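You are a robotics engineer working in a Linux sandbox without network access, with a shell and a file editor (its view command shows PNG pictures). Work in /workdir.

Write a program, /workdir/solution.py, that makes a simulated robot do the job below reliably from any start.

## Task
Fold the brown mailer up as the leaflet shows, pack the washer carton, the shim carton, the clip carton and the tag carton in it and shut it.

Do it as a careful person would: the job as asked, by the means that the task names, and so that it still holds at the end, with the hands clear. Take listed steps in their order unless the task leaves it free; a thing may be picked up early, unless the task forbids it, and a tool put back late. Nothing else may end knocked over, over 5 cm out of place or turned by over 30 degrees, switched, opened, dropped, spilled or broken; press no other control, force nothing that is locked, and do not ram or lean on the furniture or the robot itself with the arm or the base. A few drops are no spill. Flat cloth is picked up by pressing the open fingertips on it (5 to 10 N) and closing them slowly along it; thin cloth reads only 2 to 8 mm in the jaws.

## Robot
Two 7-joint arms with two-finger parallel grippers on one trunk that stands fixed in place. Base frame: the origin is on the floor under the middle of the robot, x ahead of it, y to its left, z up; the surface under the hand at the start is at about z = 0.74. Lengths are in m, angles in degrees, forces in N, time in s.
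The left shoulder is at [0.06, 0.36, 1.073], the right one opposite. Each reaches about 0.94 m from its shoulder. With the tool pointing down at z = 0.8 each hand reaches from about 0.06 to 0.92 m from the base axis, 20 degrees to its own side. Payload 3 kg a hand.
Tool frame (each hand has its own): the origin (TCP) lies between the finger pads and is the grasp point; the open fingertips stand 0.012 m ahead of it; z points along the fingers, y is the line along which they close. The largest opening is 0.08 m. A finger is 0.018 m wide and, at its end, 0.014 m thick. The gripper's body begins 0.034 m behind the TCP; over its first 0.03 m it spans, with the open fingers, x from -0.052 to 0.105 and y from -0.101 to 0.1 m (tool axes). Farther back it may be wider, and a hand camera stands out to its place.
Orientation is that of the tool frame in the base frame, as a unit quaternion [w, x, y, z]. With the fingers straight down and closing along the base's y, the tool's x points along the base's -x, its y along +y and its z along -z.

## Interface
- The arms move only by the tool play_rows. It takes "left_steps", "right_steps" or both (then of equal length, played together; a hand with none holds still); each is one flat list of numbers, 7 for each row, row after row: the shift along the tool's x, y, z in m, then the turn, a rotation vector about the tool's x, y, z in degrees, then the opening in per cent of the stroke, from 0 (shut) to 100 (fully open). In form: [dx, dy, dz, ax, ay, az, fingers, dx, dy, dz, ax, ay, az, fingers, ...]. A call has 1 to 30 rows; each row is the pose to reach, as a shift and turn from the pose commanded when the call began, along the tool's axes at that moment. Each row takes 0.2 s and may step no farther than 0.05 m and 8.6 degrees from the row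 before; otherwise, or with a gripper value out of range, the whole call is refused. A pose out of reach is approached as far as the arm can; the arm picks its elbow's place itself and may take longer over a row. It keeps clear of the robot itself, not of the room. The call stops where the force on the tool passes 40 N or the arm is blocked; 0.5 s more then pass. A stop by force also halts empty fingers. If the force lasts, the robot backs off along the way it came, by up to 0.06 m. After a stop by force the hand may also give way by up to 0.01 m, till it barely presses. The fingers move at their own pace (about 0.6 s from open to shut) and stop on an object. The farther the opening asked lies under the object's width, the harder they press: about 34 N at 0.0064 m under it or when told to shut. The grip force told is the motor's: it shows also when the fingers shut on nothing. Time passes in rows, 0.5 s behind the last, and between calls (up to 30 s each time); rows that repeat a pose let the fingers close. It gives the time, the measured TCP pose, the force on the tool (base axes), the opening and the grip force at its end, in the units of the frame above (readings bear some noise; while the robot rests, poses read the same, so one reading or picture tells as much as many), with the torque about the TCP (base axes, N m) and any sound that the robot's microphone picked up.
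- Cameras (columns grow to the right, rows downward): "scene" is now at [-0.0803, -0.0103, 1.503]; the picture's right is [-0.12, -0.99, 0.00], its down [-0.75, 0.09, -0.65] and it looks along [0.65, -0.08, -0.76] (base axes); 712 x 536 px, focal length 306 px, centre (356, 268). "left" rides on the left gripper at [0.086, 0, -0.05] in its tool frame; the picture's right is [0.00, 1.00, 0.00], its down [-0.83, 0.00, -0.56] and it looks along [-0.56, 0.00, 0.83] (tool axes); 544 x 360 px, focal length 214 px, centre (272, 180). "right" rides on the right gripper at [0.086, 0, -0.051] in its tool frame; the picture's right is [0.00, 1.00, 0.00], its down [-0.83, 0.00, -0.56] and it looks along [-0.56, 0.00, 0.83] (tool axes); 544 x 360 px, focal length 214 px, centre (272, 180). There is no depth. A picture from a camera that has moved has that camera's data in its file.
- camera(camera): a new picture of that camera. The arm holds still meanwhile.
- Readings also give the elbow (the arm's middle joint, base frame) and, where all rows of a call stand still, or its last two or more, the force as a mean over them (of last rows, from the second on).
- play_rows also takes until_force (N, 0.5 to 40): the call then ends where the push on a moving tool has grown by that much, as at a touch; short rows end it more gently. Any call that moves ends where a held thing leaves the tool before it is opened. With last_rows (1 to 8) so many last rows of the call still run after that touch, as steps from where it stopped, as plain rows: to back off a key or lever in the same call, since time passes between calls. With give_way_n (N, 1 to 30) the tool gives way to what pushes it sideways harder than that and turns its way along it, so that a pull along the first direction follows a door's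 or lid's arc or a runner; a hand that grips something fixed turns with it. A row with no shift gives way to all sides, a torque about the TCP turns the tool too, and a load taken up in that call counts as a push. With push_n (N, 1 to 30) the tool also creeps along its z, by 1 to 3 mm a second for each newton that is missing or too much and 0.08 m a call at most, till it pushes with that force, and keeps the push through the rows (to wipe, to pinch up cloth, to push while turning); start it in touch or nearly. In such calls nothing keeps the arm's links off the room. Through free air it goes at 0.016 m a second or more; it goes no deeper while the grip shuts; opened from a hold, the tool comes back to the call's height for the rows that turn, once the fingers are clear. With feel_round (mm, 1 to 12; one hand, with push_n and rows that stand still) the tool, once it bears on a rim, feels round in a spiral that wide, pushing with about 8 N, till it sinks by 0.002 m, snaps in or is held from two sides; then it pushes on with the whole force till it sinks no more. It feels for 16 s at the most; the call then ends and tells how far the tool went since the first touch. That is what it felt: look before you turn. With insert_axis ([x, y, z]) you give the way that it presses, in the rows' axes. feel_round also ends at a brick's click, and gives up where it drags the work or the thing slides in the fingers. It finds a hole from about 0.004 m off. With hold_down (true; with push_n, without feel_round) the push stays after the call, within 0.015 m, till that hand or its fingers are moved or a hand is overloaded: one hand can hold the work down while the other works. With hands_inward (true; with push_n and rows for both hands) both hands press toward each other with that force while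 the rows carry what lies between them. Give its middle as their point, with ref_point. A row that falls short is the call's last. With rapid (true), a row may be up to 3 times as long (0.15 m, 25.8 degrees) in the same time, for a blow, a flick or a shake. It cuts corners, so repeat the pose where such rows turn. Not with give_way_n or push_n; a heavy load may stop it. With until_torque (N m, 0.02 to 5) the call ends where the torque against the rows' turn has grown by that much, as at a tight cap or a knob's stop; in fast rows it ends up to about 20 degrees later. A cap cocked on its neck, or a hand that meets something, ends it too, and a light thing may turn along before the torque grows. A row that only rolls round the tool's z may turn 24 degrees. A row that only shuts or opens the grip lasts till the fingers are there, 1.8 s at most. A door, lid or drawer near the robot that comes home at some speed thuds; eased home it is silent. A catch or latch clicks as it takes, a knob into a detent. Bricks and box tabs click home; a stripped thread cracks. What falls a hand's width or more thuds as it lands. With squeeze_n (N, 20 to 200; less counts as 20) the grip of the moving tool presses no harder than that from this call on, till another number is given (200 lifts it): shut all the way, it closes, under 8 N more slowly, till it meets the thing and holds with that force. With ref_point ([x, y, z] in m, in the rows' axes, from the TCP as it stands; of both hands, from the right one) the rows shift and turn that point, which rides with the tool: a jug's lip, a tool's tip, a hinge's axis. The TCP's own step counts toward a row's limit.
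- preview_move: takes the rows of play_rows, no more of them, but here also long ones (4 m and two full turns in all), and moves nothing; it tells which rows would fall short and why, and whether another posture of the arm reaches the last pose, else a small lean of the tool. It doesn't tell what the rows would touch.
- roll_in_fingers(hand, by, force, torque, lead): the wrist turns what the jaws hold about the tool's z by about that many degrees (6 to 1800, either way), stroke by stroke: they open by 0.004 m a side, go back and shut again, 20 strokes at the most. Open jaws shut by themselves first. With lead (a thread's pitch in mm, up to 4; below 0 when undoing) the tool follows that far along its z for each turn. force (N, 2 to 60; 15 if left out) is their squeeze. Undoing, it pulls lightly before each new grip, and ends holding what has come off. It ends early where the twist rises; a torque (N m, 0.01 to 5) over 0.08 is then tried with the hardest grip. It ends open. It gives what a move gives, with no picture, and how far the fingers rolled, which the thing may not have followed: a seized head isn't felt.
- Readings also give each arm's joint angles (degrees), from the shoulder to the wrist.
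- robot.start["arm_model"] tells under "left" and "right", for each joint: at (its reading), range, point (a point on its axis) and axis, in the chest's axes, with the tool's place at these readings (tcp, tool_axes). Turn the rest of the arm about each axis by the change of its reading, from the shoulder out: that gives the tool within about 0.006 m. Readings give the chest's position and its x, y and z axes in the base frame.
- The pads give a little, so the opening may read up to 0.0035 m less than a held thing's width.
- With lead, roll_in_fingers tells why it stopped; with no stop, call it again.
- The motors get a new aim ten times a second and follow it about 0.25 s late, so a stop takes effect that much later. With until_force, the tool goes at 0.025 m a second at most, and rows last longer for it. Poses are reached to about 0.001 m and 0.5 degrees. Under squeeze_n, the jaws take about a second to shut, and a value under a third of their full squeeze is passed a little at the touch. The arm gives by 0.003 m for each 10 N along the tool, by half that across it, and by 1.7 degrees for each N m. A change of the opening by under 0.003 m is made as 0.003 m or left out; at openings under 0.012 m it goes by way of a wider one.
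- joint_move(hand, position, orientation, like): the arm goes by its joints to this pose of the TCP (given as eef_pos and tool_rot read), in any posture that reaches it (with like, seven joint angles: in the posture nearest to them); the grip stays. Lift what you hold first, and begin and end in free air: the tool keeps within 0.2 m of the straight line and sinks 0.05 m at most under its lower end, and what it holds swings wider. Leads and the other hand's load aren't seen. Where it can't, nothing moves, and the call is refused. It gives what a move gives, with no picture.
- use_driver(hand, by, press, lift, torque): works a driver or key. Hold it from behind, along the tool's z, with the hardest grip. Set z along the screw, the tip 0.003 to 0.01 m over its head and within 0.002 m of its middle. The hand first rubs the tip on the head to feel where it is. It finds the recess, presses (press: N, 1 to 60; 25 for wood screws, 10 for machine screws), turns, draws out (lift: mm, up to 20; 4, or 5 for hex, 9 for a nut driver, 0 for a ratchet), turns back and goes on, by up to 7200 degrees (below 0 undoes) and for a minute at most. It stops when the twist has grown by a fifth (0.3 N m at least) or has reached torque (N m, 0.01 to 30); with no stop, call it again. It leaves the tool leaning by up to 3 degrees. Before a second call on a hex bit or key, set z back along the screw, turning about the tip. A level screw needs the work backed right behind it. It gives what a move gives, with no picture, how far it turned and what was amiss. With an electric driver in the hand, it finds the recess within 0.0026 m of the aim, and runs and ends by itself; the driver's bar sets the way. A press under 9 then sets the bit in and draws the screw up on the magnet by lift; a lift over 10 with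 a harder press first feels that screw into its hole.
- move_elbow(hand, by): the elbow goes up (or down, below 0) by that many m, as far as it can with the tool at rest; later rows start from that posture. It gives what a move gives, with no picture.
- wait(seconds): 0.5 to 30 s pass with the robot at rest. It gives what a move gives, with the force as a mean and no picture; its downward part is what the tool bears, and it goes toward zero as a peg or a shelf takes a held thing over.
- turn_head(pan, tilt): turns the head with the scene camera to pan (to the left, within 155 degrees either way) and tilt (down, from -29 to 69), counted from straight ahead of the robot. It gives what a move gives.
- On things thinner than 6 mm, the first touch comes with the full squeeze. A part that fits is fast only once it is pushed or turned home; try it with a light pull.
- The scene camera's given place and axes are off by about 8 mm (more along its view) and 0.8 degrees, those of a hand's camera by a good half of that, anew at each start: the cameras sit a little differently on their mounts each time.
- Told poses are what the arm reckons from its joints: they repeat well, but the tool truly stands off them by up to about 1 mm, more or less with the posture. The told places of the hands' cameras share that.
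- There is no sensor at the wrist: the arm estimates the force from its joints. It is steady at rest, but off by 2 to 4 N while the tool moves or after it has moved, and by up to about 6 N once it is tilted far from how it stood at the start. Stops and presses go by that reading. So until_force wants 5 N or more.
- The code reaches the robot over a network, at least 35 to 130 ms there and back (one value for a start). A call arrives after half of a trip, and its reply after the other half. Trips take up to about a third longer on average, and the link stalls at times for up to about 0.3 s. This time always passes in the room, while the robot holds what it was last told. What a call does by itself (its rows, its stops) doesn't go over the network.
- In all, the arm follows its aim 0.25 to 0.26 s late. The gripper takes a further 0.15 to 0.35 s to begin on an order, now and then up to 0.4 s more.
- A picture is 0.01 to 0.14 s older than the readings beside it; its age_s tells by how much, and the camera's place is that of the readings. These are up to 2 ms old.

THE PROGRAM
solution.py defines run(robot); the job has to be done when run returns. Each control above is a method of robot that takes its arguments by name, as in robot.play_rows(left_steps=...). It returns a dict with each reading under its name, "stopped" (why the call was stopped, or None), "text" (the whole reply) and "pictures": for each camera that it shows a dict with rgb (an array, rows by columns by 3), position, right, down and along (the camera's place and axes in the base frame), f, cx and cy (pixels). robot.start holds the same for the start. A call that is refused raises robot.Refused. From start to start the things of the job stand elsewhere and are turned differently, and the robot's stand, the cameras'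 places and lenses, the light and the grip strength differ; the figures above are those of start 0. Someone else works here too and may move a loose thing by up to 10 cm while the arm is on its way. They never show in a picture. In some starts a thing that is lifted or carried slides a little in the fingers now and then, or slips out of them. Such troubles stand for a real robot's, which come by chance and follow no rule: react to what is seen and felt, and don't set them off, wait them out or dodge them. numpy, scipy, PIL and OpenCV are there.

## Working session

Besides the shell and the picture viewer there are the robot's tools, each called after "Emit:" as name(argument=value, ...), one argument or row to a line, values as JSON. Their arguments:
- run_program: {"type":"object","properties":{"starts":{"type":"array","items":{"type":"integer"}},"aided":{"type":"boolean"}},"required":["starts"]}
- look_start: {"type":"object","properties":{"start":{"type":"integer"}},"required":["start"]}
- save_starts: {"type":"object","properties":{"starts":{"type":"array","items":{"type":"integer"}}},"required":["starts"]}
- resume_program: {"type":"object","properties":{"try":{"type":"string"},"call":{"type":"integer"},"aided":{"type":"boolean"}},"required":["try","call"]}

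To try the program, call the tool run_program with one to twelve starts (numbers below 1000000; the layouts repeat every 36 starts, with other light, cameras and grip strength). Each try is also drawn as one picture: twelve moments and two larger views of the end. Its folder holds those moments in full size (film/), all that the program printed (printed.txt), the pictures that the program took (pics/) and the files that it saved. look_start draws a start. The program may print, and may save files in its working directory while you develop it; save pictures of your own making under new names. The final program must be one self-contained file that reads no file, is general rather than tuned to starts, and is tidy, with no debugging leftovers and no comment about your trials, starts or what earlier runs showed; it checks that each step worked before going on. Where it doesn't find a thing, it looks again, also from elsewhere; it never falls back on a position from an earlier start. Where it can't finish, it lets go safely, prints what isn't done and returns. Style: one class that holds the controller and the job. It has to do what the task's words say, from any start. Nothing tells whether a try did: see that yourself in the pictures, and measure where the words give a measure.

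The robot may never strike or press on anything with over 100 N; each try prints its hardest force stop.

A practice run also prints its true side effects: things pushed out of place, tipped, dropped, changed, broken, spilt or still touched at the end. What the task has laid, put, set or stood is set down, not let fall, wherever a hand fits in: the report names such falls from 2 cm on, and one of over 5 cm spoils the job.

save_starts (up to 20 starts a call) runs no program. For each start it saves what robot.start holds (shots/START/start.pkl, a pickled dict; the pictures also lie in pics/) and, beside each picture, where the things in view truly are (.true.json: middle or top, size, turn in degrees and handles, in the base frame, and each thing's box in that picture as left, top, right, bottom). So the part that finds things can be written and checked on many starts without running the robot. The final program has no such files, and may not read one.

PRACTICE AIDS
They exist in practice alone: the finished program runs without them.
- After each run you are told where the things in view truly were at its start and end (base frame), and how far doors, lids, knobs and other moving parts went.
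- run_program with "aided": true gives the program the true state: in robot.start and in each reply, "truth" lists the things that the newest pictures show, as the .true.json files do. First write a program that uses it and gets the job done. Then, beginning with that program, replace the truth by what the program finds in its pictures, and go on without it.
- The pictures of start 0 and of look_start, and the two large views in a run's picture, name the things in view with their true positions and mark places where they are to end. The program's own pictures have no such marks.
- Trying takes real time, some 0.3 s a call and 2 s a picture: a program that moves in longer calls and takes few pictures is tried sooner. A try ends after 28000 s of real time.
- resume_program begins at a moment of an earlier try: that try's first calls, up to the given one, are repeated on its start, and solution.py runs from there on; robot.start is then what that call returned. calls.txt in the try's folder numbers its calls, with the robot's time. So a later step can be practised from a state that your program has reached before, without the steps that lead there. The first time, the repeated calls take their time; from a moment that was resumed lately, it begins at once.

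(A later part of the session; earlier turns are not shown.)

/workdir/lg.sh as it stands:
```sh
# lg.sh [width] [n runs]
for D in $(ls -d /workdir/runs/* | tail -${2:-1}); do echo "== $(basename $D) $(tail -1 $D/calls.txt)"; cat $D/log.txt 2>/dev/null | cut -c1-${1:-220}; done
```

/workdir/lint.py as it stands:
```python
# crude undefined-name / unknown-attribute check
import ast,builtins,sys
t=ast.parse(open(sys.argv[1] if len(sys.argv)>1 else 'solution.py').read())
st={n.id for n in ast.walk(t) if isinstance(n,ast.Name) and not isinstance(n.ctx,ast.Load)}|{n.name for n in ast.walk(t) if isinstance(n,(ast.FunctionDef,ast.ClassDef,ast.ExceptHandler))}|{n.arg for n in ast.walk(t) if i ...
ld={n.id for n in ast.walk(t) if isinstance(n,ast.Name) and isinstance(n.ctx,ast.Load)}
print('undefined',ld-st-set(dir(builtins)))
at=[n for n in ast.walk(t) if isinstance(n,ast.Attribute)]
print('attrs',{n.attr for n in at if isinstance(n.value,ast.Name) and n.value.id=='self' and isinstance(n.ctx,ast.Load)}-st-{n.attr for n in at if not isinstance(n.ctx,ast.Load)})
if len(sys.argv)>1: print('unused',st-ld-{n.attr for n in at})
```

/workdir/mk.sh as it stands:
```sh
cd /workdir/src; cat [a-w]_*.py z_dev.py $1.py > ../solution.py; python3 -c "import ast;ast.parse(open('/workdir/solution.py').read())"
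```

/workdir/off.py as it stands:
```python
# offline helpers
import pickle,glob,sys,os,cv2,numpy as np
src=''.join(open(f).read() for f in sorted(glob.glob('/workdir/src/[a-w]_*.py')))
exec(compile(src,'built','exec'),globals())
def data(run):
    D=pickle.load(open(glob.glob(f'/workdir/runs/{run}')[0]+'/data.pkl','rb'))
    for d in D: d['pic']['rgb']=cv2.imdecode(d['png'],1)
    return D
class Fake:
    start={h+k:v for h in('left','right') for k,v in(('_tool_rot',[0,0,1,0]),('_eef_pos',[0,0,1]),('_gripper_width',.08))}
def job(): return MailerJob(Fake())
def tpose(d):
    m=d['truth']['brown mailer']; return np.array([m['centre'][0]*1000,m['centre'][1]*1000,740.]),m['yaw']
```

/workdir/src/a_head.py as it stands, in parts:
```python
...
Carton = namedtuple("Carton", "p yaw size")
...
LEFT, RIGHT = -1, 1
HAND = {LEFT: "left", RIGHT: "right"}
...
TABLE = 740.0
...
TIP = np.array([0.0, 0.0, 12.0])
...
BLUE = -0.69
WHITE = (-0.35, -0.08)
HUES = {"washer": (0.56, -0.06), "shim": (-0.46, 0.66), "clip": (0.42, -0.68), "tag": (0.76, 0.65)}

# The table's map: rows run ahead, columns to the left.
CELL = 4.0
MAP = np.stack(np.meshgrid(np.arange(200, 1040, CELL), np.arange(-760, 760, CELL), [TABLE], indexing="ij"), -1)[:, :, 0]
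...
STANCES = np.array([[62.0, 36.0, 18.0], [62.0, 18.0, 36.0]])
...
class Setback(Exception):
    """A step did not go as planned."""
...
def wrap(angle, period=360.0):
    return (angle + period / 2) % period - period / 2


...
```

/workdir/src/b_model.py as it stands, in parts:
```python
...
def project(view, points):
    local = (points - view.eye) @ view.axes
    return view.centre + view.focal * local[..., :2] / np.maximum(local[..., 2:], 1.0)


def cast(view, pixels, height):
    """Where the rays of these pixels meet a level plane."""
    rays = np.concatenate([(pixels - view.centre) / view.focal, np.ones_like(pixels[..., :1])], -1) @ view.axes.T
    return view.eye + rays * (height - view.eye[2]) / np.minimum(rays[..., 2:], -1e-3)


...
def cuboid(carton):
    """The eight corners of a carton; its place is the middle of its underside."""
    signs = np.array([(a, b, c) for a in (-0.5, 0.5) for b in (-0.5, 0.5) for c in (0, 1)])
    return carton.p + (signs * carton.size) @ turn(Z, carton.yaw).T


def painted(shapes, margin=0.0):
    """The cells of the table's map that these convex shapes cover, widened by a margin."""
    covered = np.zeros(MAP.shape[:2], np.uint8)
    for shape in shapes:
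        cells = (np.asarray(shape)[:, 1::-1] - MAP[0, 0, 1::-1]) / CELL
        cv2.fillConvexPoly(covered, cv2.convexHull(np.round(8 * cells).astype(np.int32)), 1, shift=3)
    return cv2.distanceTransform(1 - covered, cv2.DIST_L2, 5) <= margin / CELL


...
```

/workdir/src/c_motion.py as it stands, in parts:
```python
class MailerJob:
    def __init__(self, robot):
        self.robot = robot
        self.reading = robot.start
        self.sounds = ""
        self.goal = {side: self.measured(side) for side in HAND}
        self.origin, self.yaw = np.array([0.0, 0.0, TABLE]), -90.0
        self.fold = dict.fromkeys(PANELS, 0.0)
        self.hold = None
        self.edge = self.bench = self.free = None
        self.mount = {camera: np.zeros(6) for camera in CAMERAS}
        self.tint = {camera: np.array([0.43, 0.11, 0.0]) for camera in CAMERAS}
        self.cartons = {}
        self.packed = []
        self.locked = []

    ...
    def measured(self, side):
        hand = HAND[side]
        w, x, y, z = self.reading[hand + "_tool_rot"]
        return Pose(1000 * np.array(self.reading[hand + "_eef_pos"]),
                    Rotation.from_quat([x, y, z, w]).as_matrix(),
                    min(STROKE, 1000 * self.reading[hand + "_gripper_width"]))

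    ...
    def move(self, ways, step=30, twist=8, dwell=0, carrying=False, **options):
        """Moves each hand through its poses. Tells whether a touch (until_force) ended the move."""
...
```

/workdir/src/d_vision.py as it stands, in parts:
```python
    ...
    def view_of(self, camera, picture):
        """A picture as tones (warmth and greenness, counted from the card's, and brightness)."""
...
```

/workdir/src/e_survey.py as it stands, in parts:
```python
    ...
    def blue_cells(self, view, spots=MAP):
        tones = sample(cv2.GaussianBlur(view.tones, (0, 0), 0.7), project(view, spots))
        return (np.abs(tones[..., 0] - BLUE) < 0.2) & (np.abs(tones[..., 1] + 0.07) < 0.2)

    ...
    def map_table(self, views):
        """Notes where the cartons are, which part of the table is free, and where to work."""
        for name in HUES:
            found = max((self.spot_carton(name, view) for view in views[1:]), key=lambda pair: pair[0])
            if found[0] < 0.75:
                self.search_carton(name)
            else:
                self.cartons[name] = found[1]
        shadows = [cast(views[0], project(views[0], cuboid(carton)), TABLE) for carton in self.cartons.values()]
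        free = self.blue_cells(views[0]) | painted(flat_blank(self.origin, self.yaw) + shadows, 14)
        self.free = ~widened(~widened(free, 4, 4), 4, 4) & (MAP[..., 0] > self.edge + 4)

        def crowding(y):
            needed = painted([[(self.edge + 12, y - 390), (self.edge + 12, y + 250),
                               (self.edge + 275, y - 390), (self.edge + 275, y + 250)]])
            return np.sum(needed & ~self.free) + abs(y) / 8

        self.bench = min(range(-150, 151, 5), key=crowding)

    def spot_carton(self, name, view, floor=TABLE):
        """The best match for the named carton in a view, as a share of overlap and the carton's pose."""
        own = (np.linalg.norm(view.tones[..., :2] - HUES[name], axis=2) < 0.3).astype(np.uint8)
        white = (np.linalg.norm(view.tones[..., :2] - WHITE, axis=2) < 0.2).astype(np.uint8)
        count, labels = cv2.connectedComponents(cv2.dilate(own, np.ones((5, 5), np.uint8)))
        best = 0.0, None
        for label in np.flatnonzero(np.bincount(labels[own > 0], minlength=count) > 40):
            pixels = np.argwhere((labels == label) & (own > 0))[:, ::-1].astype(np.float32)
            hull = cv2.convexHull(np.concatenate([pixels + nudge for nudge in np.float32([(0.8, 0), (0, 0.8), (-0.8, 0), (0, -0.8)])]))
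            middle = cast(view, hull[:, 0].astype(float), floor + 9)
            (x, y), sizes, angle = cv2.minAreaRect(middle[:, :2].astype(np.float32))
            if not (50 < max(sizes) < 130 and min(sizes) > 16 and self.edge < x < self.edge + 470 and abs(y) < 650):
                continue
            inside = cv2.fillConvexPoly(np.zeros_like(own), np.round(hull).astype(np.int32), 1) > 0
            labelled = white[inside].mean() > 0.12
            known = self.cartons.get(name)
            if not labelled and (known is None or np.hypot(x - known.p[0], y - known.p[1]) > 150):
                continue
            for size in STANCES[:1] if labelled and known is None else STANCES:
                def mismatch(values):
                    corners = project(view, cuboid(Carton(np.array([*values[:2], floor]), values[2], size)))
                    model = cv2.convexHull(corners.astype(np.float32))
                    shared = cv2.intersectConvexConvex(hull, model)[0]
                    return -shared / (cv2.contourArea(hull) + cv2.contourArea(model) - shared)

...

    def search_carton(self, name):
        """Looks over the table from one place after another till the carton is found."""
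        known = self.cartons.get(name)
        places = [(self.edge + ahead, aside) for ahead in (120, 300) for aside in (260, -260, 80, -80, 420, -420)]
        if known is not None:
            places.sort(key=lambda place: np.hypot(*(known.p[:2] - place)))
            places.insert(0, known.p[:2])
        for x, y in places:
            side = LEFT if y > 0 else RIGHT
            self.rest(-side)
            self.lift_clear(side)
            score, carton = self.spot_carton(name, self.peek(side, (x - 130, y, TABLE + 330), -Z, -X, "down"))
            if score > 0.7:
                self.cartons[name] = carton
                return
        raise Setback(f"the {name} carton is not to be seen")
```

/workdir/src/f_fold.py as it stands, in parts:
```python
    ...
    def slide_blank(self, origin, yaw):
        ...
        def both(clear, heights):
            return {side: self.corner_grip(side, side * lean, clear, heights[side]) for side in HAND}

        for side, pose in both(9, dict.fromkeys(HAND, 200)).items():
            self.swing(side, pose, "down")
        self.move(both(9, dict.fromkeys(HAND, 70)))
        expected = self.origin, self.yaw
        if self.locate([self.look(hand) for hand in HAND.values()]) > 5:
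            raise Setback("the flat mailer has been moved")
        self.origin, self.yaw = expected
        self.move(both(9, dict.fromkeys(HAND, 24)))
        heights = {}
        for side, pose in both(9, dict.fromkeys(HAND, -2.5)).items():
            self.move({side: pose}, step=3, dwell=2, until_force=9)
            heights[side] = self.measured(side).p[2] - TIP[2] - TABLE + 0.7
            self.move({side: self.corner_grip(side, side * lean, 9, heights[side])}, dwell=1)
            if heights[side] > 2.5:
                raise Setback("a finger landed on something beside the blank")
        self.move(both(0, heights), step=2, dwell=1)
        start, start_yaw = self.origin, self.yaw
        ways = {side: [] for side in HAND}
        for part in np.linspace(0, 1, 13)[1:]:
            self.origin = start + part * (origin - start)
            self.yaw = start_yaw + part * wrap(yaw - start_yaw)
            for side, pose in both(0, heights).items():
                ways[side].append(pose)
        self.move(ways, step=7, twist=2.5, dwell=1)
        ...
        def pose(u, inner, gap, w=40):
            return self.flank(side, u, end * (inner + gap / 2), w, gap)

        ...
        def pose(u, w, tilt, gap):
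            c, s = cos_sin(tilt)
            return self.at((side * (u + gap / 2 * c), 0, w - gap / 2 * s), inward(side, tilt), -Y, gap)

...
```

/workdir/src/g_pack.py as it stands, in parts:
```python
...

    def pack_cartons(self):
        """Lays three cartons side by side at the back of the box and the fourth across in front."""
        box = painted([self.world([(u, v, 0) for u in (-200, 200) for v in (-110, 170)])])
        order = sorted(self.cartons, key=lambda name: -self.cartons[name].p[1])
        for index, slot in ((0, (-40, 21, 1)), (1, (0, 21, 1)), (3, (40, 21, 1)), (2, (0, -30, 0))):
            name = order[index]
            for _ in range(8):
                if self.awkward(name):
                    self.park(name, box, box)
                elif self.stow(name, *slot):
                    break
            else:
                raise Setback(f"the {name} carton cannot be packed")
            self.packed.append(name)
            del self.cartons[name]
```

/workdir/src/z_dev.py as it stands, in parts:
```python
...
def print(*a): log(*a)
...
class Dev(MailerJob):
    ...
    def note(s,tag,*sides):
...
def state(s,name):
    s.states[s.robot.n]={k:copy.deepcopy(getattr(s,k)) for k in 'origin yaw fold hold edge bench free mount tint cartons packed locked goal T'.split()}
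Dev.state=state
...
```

View /workdir/m1.png

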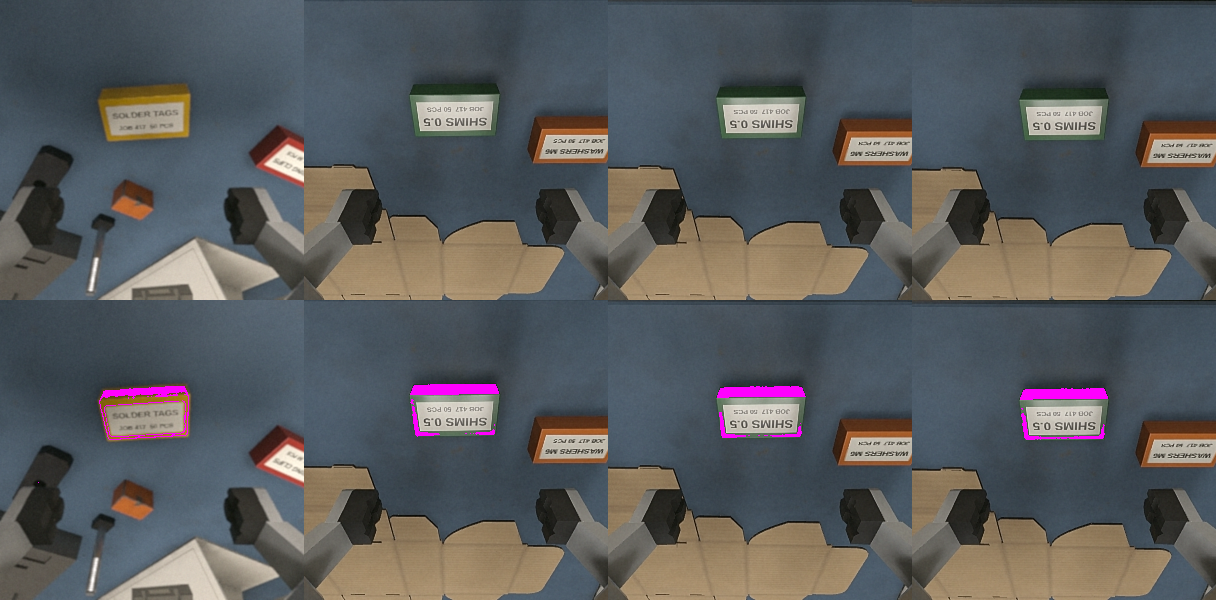

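```bash
cd /workdir && python3 - <<'E'
p='/workdir/src/a_head.py'; s=open(p).read()
import re
a=s.index("WHITE = "); b=s.index("\n# The table's map")
s=s[:a]+'''WHITE = (-0.35, -0.08)
# A carton's colour: the span of directions from white in those two tones, and the least distance.
HUES = {"washer": (-14, 8, 0.55), "shim": (70, 130, 0.3), "clip": (-62, -20, 0.35), "tag": (23, 55, 0.55)}
'''+s[b:]
open(p,'w').write(s)
p='/workdir/src/b_model.py'; s=open(p).read()
s=s.replace('''def painted(''','''def coloured(tones, name):
    warmth, green = tones[..., 0] - WHITE[0], tones[..., 1] - WHITE[1]
    low, high, least = HUES[name]
    hue = np.degrees(np.arctan2(green, warmth))
    return (low < hue) & (hue < high) & (np.hypot(warmth, green) > least) & (tones[..., 2] > 3)


def pale(tones):
    near = np.linalg.norm(tones[..., :2] - WHITE, axis=2) < 0.17
    return cv2.morphologyEx(near.astype(np.uint8), cv2.MORPH_OPEN, np.ones((3, 3), np.uint8)) > 0


def blob_hulls(own, label):
    """The outline of each patch of a colour, once alone and once with the pale parts that it touches."""
    for mask in (own, own | label):
        count, blobs = cv2.connectedComponents(cv2.dilate(mask.astype(np.uint8), np.ones((5, 5), np.uint8)))
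        for blob in np.flatnonzero(np.bincount(blobs[own], minlength=count) > 30):
            pixels = np.argwhere((blobs == blob) & mask)[:, None, ::-1] + 0.6 * np.array([X, -X, Y, -Y])[:, :2]
            yield cv2.convexHull(pixels.reshape(-1, 2).astype(np.float32))


def fit_cuboid(view, hull, start):
    """Shifts and turns a carton till its picture covers the outline. Tells the overlap and the carton."""
    def placed(values):
        return start._replace(p=np.array([*values[:2], start.p[2]]), yaw=values[2])

    def mismatch(values):
        model = cv2.convexHull(project(view, cuboid(placed(values))).astype(np.float32))
        shared = cv2.intersectConvexConvex(hull, model)[0]
        return -shared / (cv2.contourArea(hull) + cv2.contourArea(model) - shared)

    first = min(((*start.p[:2], start.yaw + extra) for extra in range(0, 180, 30)), key=mismatch)
    simplex = first + np.vstack([np.zeros(3), np.diag([4, 4, 10])])
    fit = minimize(mismatch, first, method="Nelder-Mead", options={"initial_simplex": simplex, "xatol": 0.1})
    return -fit.fun, placed(fit.x)


def painted(''')
open(p,'w').write(s)
p='/workdir/src/e_survey.py'; s=open(p).read()
a=s.index("    def spot_carton("); b=s.index("    def search_carton(")
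s=s[:a]+'''    def spot_carton(self, name, view):
        """The best match for the named carton in a view, as a share of overlap and the carton's pose."""
        label, known, best = pale(view.tones), self.cartons.get(name), (0.0, None)
        for hull in blob_hulls(coloured(view.tones, name), label):
            (x, y), sizes, angle = cv2.minAreaRect(cast(view, hull[:, 0], TABLE + 9)[:, :2].astype(np.float32))
            if not (50 < max(sizes) < 130 and min(sizes) > 16 and 0 < x - self.edge < 470 and abs(y) < 650):
                continue
            inside = cv2.fillConvexPoly(np.zeros(label.shape, np.uint8), np.round(hull).astype(np.int32), 1)
            labelled = label[inside > 0].mean() > 0.1
            if not labelled and (known is None or np.hypot(*(known.p[:2] - (x, y))) > 150):
                continue
            for size in STANCES[:1] if known is None else STANCES:
                overlap, carton = fit_cuboid(view, hull, Carton(np.array([x, y, TABLE]), angle, size))
                overlap -= 0.06 * (not labelled)
                if overlap > best[0]:
                    best = overlap, carton
        return best

'''+s[b:]
open(p,'w').write(s)
p='/workdir/src/g_pack.py'; s=open(p).read()
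a=s.index("        own = (np.linalg"); b=s.index("    def pack_cartons")
s=s[:a]+'''        beside_label = cv2.dilate(pale(tones).astype(np.uint8), np.ones((9, 9), np.uint8)) > 0
        return np.sum(coloured(tones, name) & beside_label) > 120

'''+s[b:]
open(p,'w').write(s)
p='/workdir/src/f_fold.py'; s=open(p).read()
a=s.index("        self.move(both(9, dict.fromkeys(HAND, 24)))"); b=s.index("        self.move(both(0, heights), step=2")
s=s[:a]+'''        self.move(both(9, dict.fromkeys(HAND, 5)), step=18)
        self.move(both(9, dict.fromkeys(HAND, -2)), step=0.6, dwell=2)
        heights = {side: self.measured(side).p[2] - TIP[2] - TABLE + 0.8 for side in HAND}
        self.note(f"touch {heights}", LEFT, RIGHT)
        if max(heights.values()) > 2.6:
            raise Setback("a finger landed on something beside the blank")
        self.move(both(9, heights), dwell=1)
'''+s[b:]
open(p,'w').write(s)
E
cat > t10.py <<'E'
from off import *
import time
t0=time.time(); bad=0
for run in sys.argv[1:]:
  D=data(run); j=job(); j.edge=340
  for d in D:
    if not d['tag'].startswith(('pick_up','peek')): continue
    j.tint[d['cam']]=d['tint']; j.mount[d['cam']]=D[-2]['mount'] if 0 else d['mount']; v=j.view_of(d['cam'],d['pic']); o=[]
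    for n in HUES:
        T=d['truth'].get(n+' carton')
        if not T: continue
        c0=np.array(T['centre'])*1000; j.cartons={n:Carton(c0,0,STANCES[0])} if 'survey' not in d['tag'] else {}
        s,c=j.spot_carton(n,v)
        if c and s>.7: o.append(f"{n[0]}:{s:.2f}{np.round(c.p[:2]-c0[:2]).astype(int).tolist()}{wrap(c.yaw-T['yaw'],180):.0f}{'' if c.size[2]<20 else 'S'}".replace(' ',''))
    print(d['cam'][0],d['tag'][:4],*o,end=' | ')
  print()
print(time.time()-t0)
E
python3 t10.py 052_start1 052_start12
```

```text
l peek w:0.91[5,-5]2 s:0.94[2,-3]2 c:0.98[3,-1]1 t:0.95[3,-2]1 | l peek s:0.97[-3,-3]0 c:0.89[-4,2]5 t:0.83[-3,2]-6 | l peek w:0.93[1,-7]-3 t:0.96[0,0]-1 | r peek w:0.86[0,-11]-9 c:0.95[0,6]0 t:0.91[-1,3]-3 | r peek w:0.83[2,-3]10 t:0.91[-2,4]-1 | r peek c:0.94[-3,7]1 | r pick t:0.96[1,1]0 | 
l peek w:0.92[2,-3]5 s:0.97[1,-2]0 c:0.96[2,1]-0 t:0.95[2,1]0 | l peek c:0.93[1,-4]1 t:0.86[0,-5]8 | l peek w:0.84[1,-3]7 s:0.96[0,-1]0 c:0.85[-287,542]35 t:0.80[1,3]-2 | r peek s:0.96[1,-3]-0 c:0.86[2,-7]-0 t:0.92[0,-7]1 | r peek w:0.78[4,6]-19 s:0.92[6,8]2 c:0.88[-284,550]24 | r peek w:0.83[0,-4]3 c:0.89[-289,543]30 | l pick w:0.95[0,0]-1 | r pick c:0.94[-1,0]-2 t:0.96[1,1]0 | l pick w:0.93[-2,-4]-0 s:0.98[0,-2]-1 | l peek w:0.92[2,-1]-0 s:0.91[0,-1]-1 | l pick w:0.92[-1,-4]-0 s:0.98[0,-2]-1 t:0.86[-165,600]2S | l peek w:0.94[0,-1]-1 s:0.91[1,-1]-1 | l pick w:0.92[-1,-4]-0 s:0.98[0,-3]-1 t:0.85[-163,600]2S | l peek w:0.91[2,-1]-0 s:0.93[0,-2]-1 | l pick w:0.93[-2,-3]0 s:0.98[0,-2]-0 t:0.87[-162,599]-0S | l peek w:0.90[1,-1]1 s:0.92[1,-1]-1 | l pick w:0.93[-2,-3]-1 s:0.98[0,-2]-0 | l peek w:0.91[1,-1]-0 s:0.91[1,-1]-1 c:0.92[-51,559]-9 | l pick w:0.94[-3,0]1 s:0.96[-1,0]-1 | l peek w:0.92[2,-1]-0 s:0.91[0,-1]-1 | l pick w:0.93[-3,1]1 s:0.96[-1,0]-1 | l peek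 w:0.92[1,-1]1 s:0.93[1,-1]-0 | l pick w:0.92[-1,-4]0 s:0.98[0,-3]-1 t:0.85[-165,599]1S | l peek w:0.91[2,-1]-0 s:0.91[0,-1]-0 c:0.92[-50,558]-8 | l pick w:0.94[-3,0]1 s:0.96[-1,-1]-1 | l peek w:0.93[0,-1]-1 s:0.91[1,-1]-1 | l pick w:0.92[-1,-4]0 s:0.98[0,-2]-1 t:0.85[-165,599]-0S | l peek w:0.93[0,-1]-0 s:0.91[0,-1]-0 | l pick w:0.93[-4,0]-0 s:0.97[-1,-1]-1 | l peek w:0.91[1,-1]1 s:0.91[1,-1]-1 | l pick w:0.93[-2,-3]-1 s:0.98[0,-2]-0 | l peek w:0.91[2,-1]-1 s:0.93[0,-1]-0 | l pick w:0.92[-2,-3]-0 s:0.98[0,-2]-1 t:0.77[-156,601]-0S | 
4.388579607009888
```

```bash
cd /workdir && python3 - <<'E'
p='/workdir/src/e_survey.py'; s=open(p).read()
s=s.replace('''        label, known, best = pale(view.tones), self.cartons.get(name), (0.0, None)
        for hull in blob_hulls(coloured(view.tones, name), label):''','''        own, label = coloured(view.tones, name), pale(view.tones)
        known, best = self.cartons.get(name), (0.0, None)
        for hull in blob_hulls(own, label):''')
s=s.replace("0 < x - self.edge < 470 and abs(y) < 650):","0 < x - self.edge < 480 and -650 < y < self.left):")
s=s.replace('''np.round(hull).astype(np.int32), 1)
            labelled = label[inside > 0].mean() > 0.1
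            if not labelled and (known is None or np.hypot(*(known.p[:2] - (x, y))) > 150):''','''np.round(hull).astype(np.int32), 1) > 0
            labelled = label[inside].mean() > 0.1
            near = known is not None and np.hypot(*(known.p[:2] - (x, y))) < 150
            if own[inside].mean() < 0.17 or not (labelled or near):''')
s=s.replace('''        for name in HUES:
            found''','''        blue = self.blue_cells(views[0])
        self.left = MAP[0, blue[np.abs(MAP[:, 0, 0] - self.edge - 200) < 190].mean(axis=0) > 0.3, 1].max()
        for name in HUES:
            found''').replace("free = self.blue_cells(views[0]) | painted","free = blue | painted").replace("(MAP[..., 0] > self.edge + 4)\n","(MAP[..., 0] > self.edge + 4) & (MAP[..., 1] < self.left)\n")
open(p,'w').write(s)
p='/workdir/src/c_motion.py'; s=open(p).read()
s=s.replace("self.edge = self.bench = self.free = None","self.edge = self.left = self.bench = self.free = None"); open(p,'w').write(s)
p='/workdir/src/z_dev.py'; s=open(p).read()
s=s.replace("edge bench free","edge left bench free"); open(p,'w').write(s)
E
sed -i 's/j.edge=340/j.edge=340; j.left=465/; s/if c and s>.7:/if c and s>.6 and (np.abs(c.p[:2]-c0[:2]).max()>12 or s<.8):/; s/^    print(d\[/    if o: print(d[/' t10.py; python3 t10.py 052_start1 052_start12; sh mk.sh x2; python3 lint.py
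```

```text
r peek w:0.64[-7,-23]-3 | 
l peek t:0.80[1,3]-2 | r peek w:0.78[4,6]-19 | 
4.015526533126831
undefined set()
attrs set()
```

Emit:
run_program(
  starts=[1,12],
  aided=true,
)

```text
start 1: the program ran to its end; ended at 302 s after 170 calls; force stops 0; side effects: mailer front is still touched; picture: runs/053_start1/film.png
truly, at the start (base frame, m): brown mailer middle [0.471, -0.068, 0.741], turned -81.0 degrees; washer carton middle [0.541, 0.259, 0.749], turned -9.0 degrees; brown mailer inside top [0.475, -0.067, 0.743], turned -81.0 degrees; shim carton middle [0.729, 0.132, 0.749], turned 34.0 degrees; clip carton middle [0.507, -0.363, 0.749], turned 49.0 degrees; tag carton middle [0.604, -0.283, 0.749], turned 141.0 degrees; brown mailer right inner wall middle [0.503, -0.264, 0.741], turned to 0.0 degrees (shut 90.0, open 0.0); brown mailer right wall top middle [0.497, -0.23, 0.741], turned to 0.0 degrees (shut 90.0, open 0.0); brown mailer right outer wall middle [0.492, -0.196, 0.741], turned to -0.0 degrees (shut 90.0, open 0.0); knurled nut middle [0.488, -0.465, 0.749], turned -90.0 degrees; brown mailer right back ear middle [0.579, -0.173, 0.741], turned to 0.0 degrees (shut 90.0, open 0.0); brown mailer right front ear middle [0.402, -0.201, 0.741], turned to -0.0 degrees (shut 90.0, open 0.0); brown mailer left inner wall middle [0.44, 0.129, 0.741], turned to 0.0 degrees (shut 90.0, open 0.0); clamp strap middle [0.563, -0.5, 0.746], turned -90.0 degrees; heel block middle [0.648, -0.47, 0.75], turned -90.0 degrees; brown mailer left wall top middle [0.446, 0.095, 0.741], turned to 0.0 degrees (shut 90.0, open 0.0)
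truly, at the end (base frame, m): brown mailer middle [0.442, 0.0, 0.742], turned -90.0 degrees; washer carton middle [0.662, 0.2, 0.749], turned 0.0 degrees; brown mailer inside top [0.446, 0.0, 0.744], turned -90.0 degrees; shim carton middle [0.729, 0.132, 0.749], turned 34.0 degrees; clip carton middle [0.506, -0.368, 0.749], turned 0.0 degrees; tag carton middle [0.66, -0.282, 0.749], turned 180.0 degrees; brown mailer right wall top middle [0.444, -0.095, 0.807], turned to 69.4 degrees (shut 90.0, open 0.0); brown mailer front wall middle [0.383, -0.001, 0.774], turned to 89.1 degrees (shut 90.0, open 0.0); brown mailer right inner wall middle [0.443, -0.092, 0.777], turned to 109.2 degrees (shut 90.0, open 0.0); brown mailer right outer wall middle [0.443, -0.099, 0.774], turned to 89.9 degrees (shut 90.0, open 0.0); brown mailer right lid wing middle [0.532, -0.111, 0.857], turned to 0.6 degrees (shut 90.0, open 0.0); brown mailer right front ear middle [0.41, -0.096, 0.773], turned to 89.6 degrees (shut 90.0, open 0.0); brown mailer left outer wall middle [0.442, 0.13, 0.743], turned to 0.5 degrees (shut 90.0, open 0.0); brown mailer left wall top middle [0.442, 0.164, 0.743], turned to 0.1 degrees (shut 90.0, open 0.0); brown mailer lid middle [0.532, 0.0, 0.856], turned to -20.3 degrees (shut 90.0, open 0.0); brown mailer back wall middle [0.504, 0.0, 0.773], turned to 85.8 degrees (shut 90.0, open 0.0)
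truly, parts that move: brown mailer right inner wall turns from 90 (shut) to 0 (open) degrees: 0 at the start, 0 to 110.2 on the way, 109.2 at the end; brown mailer right wall top turns from 90 (shut) to 0 (open) degrees: 0 at the start, 0 to 97.1 on the way, 69.4 at the end; brown mailer right outer wall turns from 90 (shut) to 0 (open) degrees: -0 at the start, -0 to 90.4 on the way, 89.9 at the end; brown mailer right back ear turns from 90 (shut) to 0 (open) degrees: 0 at the start, -64.5 to 153 on the way, 89.6 at the end; brown mailer right front ear turns from 90 (shut) to 0 (open) degrees: -0 at the start, -0 to 152.5 on the way, 89.6 at the end; brown mailer left inner wall turns from 90 (shut) to 0 (open) degrees: 0 at the start, 0 to 0 on the way, 0 at the end; brown mailer left wall top turns from 90 (shut) to 0 (open) degrees: 0 at the start, 0 to 0.1 on the way, 0.1 at the end; brown mailer right lid wing turns from 90 (shut) to 0 (open) degrees: 0 at the start, -0.2 to 1 on the way, 0.6 at the end

start 12: the program ran to its end; ended at 372 s after 185 calls; force stops 0; side effects: mailer front is still touched; picture: runs/053_start12/film.png
truly, at the start (base frame, m): brown mailer middle [0.6, 0.134, 0.741], turned -138.0 degrees; washer carton middle [0.493, 0.353, 0.749], turned -142.0 degrees; brown mailer inside top [0.603, 0.131, 0.743], turned -138.0 degrees; shim carton middle [0.636, 0.397, 0.749], turned -179.0 degrees; clip carton middle [0.782, -0.192, 0.749], turned -172.0 degrees; tag carton middle [0.65, -0.228, 0.749], turned 39.0 degrees; brown mailer left front ear middle [0.63, 0.281, 0.741], turned to -0.0 degrees (shut 90.0, open 0.0); brown mailer right back ear middle [0.57, -0.014, 0.741], turned to 0.0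 degrees (shut 90.0, open 0.0); brown mailer right lid wing middle [0.639, -0.074, 0.741], turned to 0.0 degrees (shut 90.0, open 0.0); brown mailer right inner wall middle [0.452, 0.0, 0.741], turned to 0.0 degrees (shut 90.0, open 0.0); brown mailer front wall middle [0.54, 0.201, 0.741], turned to 0.0 degrees (shut 90.0, open 0.0); brown mailer right wall top middle [0.478, 0.023, 0.741], turned to 0.0 degrees (shut 90.0, open 0.0); brown mailer right outer wall middle [0.504, 0.046, 0.741], turned to -0.0 degrees (shut 90.0, open 0.0); brown mailer left outer wall middle [0.697, 0.221, 0.741], turned to -0.0 degrees (shut 90.0, open 0.0); brown mailer left wall top middle [0.723, 0.244, 0.741], turned to 0.0 degrees (shut 90.0, open 0.0); knurled nut middle [0.538, -0.315, 0.749], turned -90.0 degrees
truly, at the end (base frame, m): brown mailer middle [0.493, 0.099, 0.742], turned -90.0 degrees; washer carton middle [0.732, 0.368, 0.749], turned -180.0 degrees; brown mailer inside top [0.497, 0.099, 0.743], turned -90.0 degrees; shim carton middle [0.713, 0.302, 0.749], turned -180.0 degrees; clip carton middle [0.782, -0.192, 0.749], turned -172.0 degrees; tag carton middle [0.713, -0.119, 0.749], turned 0.0 degrees; brown mailer left wall top middle [0.494, 0.194, 0.806], turned to 69.5 degrees (shut 90.0, open 0.0); brown mailer right wall top middle [0.494, 0.004, 0.805], turned to 87.1 degrees (shut 90.0, open 0.0); brown mailer right inner wall middle [0.493, 0.008, 0.774], turned to 92.3 degrees (shut 90.0, open 0.0); brown mailer right outer wall middle [0.493, 0.001, 0.773], turned to 89.6 degrees (shut 90.0, open 0.0); brown mailer front wall middle [0.434, 0.099, 0.773], turned to 89.5 degrees (shut 90.0, open 0.0); brown mailer left lid wing middle [0.573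, 0.209, 0.859], turned to 0.4 degrees (shut 90.0, open 0.0); brown mailer left inner wall middle [0.494, 0.19, 0.776], turned to 109.1 degrees (shut 90.0, open 0.0); brown mailer left outer wall middle [0.494, 0.198, 0.773], turned to 89.9 degrees (shut 90.0, open 0.0); brown mailer left back ear middle [0.527, 0.194, 0.772], turned to 89.6 degrees (shut 90.0, open 0.0); brown mailer left front ear middle [0.461, 0.194, 0.772], turned to 89.6 degrees (shut 90.0, open 0.0)
truly, parts that move: brown mailer left front ear turns from 90 (shut) to 0 (open) degrees: -0 at the start, -0 to 152.8 on the way, 89.6 at the end; brown mailer right back ear turns from 90 (shut) to 0 (open) degrees: 0 at the start, -66 to 157.7 on the way, 89.5 at the end; brown mailer right lid wing turns from 90 (shut) to 0 (open) degrees: 0 at the start, -0.6 to 0.8 on the way, 0.6 at the end; brown mailer right inner wall turns from 90 (shut) to 0 (open) degrees: 0 at the start, 0 to 104.5 on the way, 92.3 at the end; brown mailer front wall turns from 90 (shut) to 0 (open) degrees: 0 at the start, 0 to 124.7 on the way, 89.5 at the end; brown mailer right wall top turns from 90 (shut) to 0 (open) degrees: 0 at the start, 0 to 98.5 on the way, 87.1 at the end; brown mailer right outer wall turns from 90 (shut) to 0 (open) degrees: -0 at the start, -0 to 90.4 on the way, 89.6 at the end; brown mailer left outer wall turns from 90 (shut) to 0 (open) degrees: -0 at the start, -0.3 to 90.4 on the way, 89.9 at the end
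```

```bash
cd /workdir; sh lg.sh 200 2
```

```text
== 053_start1 170 302.1 s camera
   fit [267, 271, 278, 186, 271, 278, 160] err[-0.5, 1.0] 0.0
31 #21 survey[]->None | m[1, -1, 1] -0 t0 
   spot tag 0.96 [1.4 1.1] 0
47 #31 park['tag']->None c[241, 152, 9] 81 t0 | m[1, -1, 1] -0 t0 
   fit [52, 59] err[-0.4, 1.8] -0.0
61 touch {-1: np.float64(0.8), 1: np.float64(1.1999999999999773)} l:[-172.0, 79.2, 0.0] g0.0 F[0, 1, 5] r:[172.0, -78.0, 0.4] g0.0 F[2, -2, 5] | m[1, -1, 1] -0 t0 
   fit [157, 108] err[-0.4, 0.6] -0.0
73 #47 slide_blank[]->None | m[0, -1, 2] 0 t0 
   spot washer 0.91 [0.3 0.5] -1
91 #58 park['washer']->None c[-187, 117, 9] 76 t0 | m[0, -1, 2] 0 t0 
   spot washer 0.96 [-0.5  1.8] 0
95 #62 park['washer']->None c[-187, 117, 9] 76 t0 | m[0, -1, 2] 0 t0 
   spot washer 0.95 [ 2.  -1.6] 0
   note 107: {'stopped in row 4 (left hand)': 'the held thing left the tool; the commanded pose is now the measured one'}
   spot washer 0.93 [ 2.2 -1.6] 0
113 #75 park['washer']->None c[-187, 116, 9] 76 t0 | m[0, -1, 2] 0 t0 
   spot washer 0.96 [ 2.2 -1.9] 0
127 #85 park['washer']->None c[-200, 219, 9] -90 t0 | m[0, -1, 2] 0 t0 
   spot clip 0.96 [0.7 2. ] 1
146 #97 park['clip']->None c[368, 64, 9] -90 t0 | m[0, -1, 2] 0 t0 
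   fit [231] err[0.0, 0.9] -0.1
   fit [181] err[-0.8, 1.2] -0.1
173 #108 raise_front[]->None hold[-1.0, -59.9, 52.1] | m[0, 2, 2] 0 t0 fw=125
   fit [171] err[-0.7, 2.3] 0.1
226 #135 raise_back[]->None hold[-1.0, -59.7, 52.9] | m[0, 0, 3] -0 t1 bw=91 fw=66 rbe=-35
   fit [53] err[-0.2, 1.7] 0.3
232 folds back=88.0 lid=-18.2 back ear+=-35.4 front ear+=0.2 | m[0, -2, 2] -0 t1 bw=88 fw=89 lbe=-36 l=-18
250 #146 fold_ear[1, 1]->None hold[-1.0, -60.1, 52.8] | m[0, -2, 2] -0 t1 fw=89 rbe=90
268 #152 fold_ear[1, -1]->None hold[-1.0, -60.1, 52.8] | m[1, -3, 2] -0 t1 bw=85 fw=89 rbe=90 rfe=89
   fit [66] err[-0.1, 2.3] -0.1
270 folds back=85.2 back ear+=89.7 front ear+=89.4 | m[0, -2, 2] 0 t1 bw=85 fw=89 lbe=-35 rfe=89
282 #160 raise_side[1]->None hold[-1.0, -60.4, 53.0] | m[-1, 1, 2] 0 t1 bw=85 fw=89 lbe=-28 rfe=89
296 roll shut r:[93.7, 0.1, 26.5] g9.2 F[3, -2, 4] | m[-2, 0, 2] 0 t0 bw=86 fw=89 rbe=90 rfe=90 riw=110 row=90 rwt=70
300 roll press r:[93.1, 0.2, 21.9] g12.2 F[4, -7, 22] | m[-1, 1, 2] 0 t0 bw=86 fw=89 rbe=90 rfe=90 riw=109 row=90 rwt=70
302 #169 roll_side[1]->None hold[-1.0, -60.4, 53.0] | m[-1, 1, 2] 0 t1 fw=89 rbe=90 rfe=90 riw=109 row=90 rwt=69
SETBACK the right side did not lock ['work', 'build_side'] # 169
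302 fail l:[-60.8, -58.9, 42.6] g2.9 F[-1, -1, 1] r:[94.9, -0.0, 109.7] g25.2 F[0, 2, -1] | m[-1, 0, 2] 0 t1 bw=86 fw=89 l=-20 rbe=90 rfe=90 riw=109 row=90 rwt=69
    j left [19, 19, 20, 147, -21, 16, -32]
    j right [54, 9, -19, 144, 6, 27, 31]
== 053_start12 185 371.9 s camera
   fit [302, 284, 297, 136, 276, 293, 145] err[1.1, 0.8] -0.2
33 #21 survey[]->None | m[-1, -1, 1] 0 t0 
   spot washer 0.95 [0.3 0.6] -1
50 #31 park['washer']->None c[-255, -87, 9] -42 t0 | m[-1, -1, 1] 0 t0 
   fit [83, 50] err[0.1, 1.2] -0.1
66 touch {-1: np.float64(0.5000000000000455), 1: np.float64(0.6999999999999773)} l:[-172.9, -78.7, -0.3] g0.0 F[2, -2, 5] r:[173.3, 78.3, -0.1] g0.0 F[2, 0, 6] | m[-1, -1, 1] 0 t0 
   fit [158, 78] err[-0.7, -0.5] -0.2
82 #48 slide_blank[]->None | m[1, 0, 2] 0 t0 
   spot tag 0.95 [1.  0.5] -1
101 #61 park['tag']->None c[215, 225, 9] -89 t0 | m[1, 0, 2] 0 t0 
   spot shim 0.98 [ 0.3 -2. ] -1
123 #73 park['shim']->None c[-206, 216, 9] -89 t0 | m[1, 0, 2] 0 t0 
   fit [244] err[-0.2, -0.6] -0.0
   fit [200] err[-1.1, 0.0] -0.3
155 #85 raise_front[]->None hold[-1.0, -59.0, 53.2] | m[0, 2, 2] 0 t1 fw=125
   fit [171] err[-0.5, 1.2] -0.0
207 #112 raise_back[]->None hold[-1.0, -58.6, 53.8] | m[1, 1, 2] 0 t1 bw=92 fw=65 rbe=-36
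   fit [51] err[-1.0, 0.4] 0.2
214 folds back=89.1 lid=-16.8 back ear+=-36.2 front ear+=0.0 | m[1, 0, 3] -0 t1 bw=89 fw=88 lbe=-36 l=-17
232 #123 fold_ear[1, 1]->None hold[-1.0, -58.4, 54.4] | m[1, -1, 3] -0 t1 fw=89 rbe=91
250 #129 fold_ear[1, -1]->None hold[-1.0, -58.4, 54.4] | m[1, -1, 3] -0 t1 bw=85 fw=89 rbe=91 rfe=92
   fit [54] err[-0.9, 1.0] -0.1
252 folds back=85.3 back ear+=90.7 front ear+=91.6 | m[1, -1, 3] 0 t1 bw=85 fw=89 lbe=-35 rfe=92
265 #137 raise_side[1]->None hold[-1.0, -58.4, 54.4] | m[1, 2, 3] 0 t1 bw=85 fw=89 lbe=-30 rfe=92
278 roll shut r:[94.5, -0.3, 25.8] g9.5 F[4, -1, 6] | m[0, 2, 3] 0 t1 bw=86 fw=89 rbe=90 rfe=90 riw=104 row=90 rwt=76
   note 281: {'heard': 'click, click'}
281 roll press r:[92.8, -0.1, 19.7] g13.2 F[3, -6, 18] | m[0, 2, 3] 0 t1 bw=88 fw=89 rbe=90 rfe=90 riw=92 row=90 rwt=87
284 #146 roll_side[1]->None hold[-1.0, -58.4, 54.4] | m[0, 1, 3] 0 t1 fw=89 l=-19 rbe=90 rfe=90 riw=92 row=90 rwt=87
298 #152 let_go_front[]->None | m[1, 1, 2] 0 t1 bw=88 fw=89 l=-19 rbe=90 rfe=90 riw=92 row=90 rwt=87
298 #152 hand_over[]->None hold[1.0, 69.6, 54.0] | m[1, 1, 2] 0 t1 bw=88 fw=89 l=-19 rbe=90 rfe=90 riw=92 row=90 rwt=87
   fit [46] err[-0.7, 1.5] 0.4
302 folds back=88.0 lid=-19.4 back ear-=-29.7 front ear-=0.6 | m[1, -1, 2] -0 t1 bw=88 fw=89 l=-19 rbe=90 rfe=90 riw=92 row=90 rwt=87
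320 #161 fold_ear[-1, 1]->None hold[1.0, 68.5, 53.1] | m[1, -1, 2] -0 t1 fw=89 lbe=88 rbe=90 rfe=90 riw=92 row=90 rwt=87
337 #167 fold_ear[-1, -1]->None hold[1.0, 68.5, 53.1] | m[1, -1, 2] -0 t0 fw=90 lfe=89 rbe=90 rfe=90 riw=92 row=90 rwt=87
   fit [75] err[0.4, -0.2] -0.0
339 folds back=89.6 back ear-=88.3 front ear-=89.4 | m[0, 0, 2] 0 t1 bw=90 fw=90 lfe=89 rbe=90 rfe=90 riw=92 row=90 rwt=87
352 #175 raise_side[-1]->None hold[1.0, 67.9, 52.8] | m[0, 1, 2] 0 t0 bw=90 fw=90 rbe=90 rfe=90 riw=92 row=90 rwt=87
366 roll shut l:[-93.8, 1.4, 25.7] g9.2 F[-5, 0, 3] | m[2, 1, 2] 0 t0 fw=90 lbe=90 lfe=90 liw=109 low=90 lwt=71 rfe=90 riw=92 row=90 rwt=87
369 roll press l:[-93.8, 1.4, 21.3] g12.6 F[-5, -4, 22] | m[0, 1, 2] 0 t0 fw=90 lbe=90 lfe=90 liw=109 low=90 lwt=70 rfe=90 riw=92 row=90 rwt=87
372 #184 roll_side[-1]->None hold[1.0, 67.9, 52.8] | m[0, 1, 2] 0 t0 fw=90 lfe=90 liw=109 low=90 lwt=70 rfe=90 riw=92 row=90 rwt=87
SETBACK the left side did not lock ['work', 'build_side'] # 184
372 fail l:[-94.3, 0.6, 109.2] g24.6 F[0, 1, 1] r:[67.8, -58.7, 41.4] g2.5 F[1, -1, 0] | m[0, 1, 2] 0 t0 fw=90 lbe=90 liw=109 low=90 lwt=70 rfe=90 riw=92 row=90 rwt=87
    j left [38, 9, -16, 144, 5, 27, 18]
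    j right [44, 27, 2, 128, -3, 24, -42]
```

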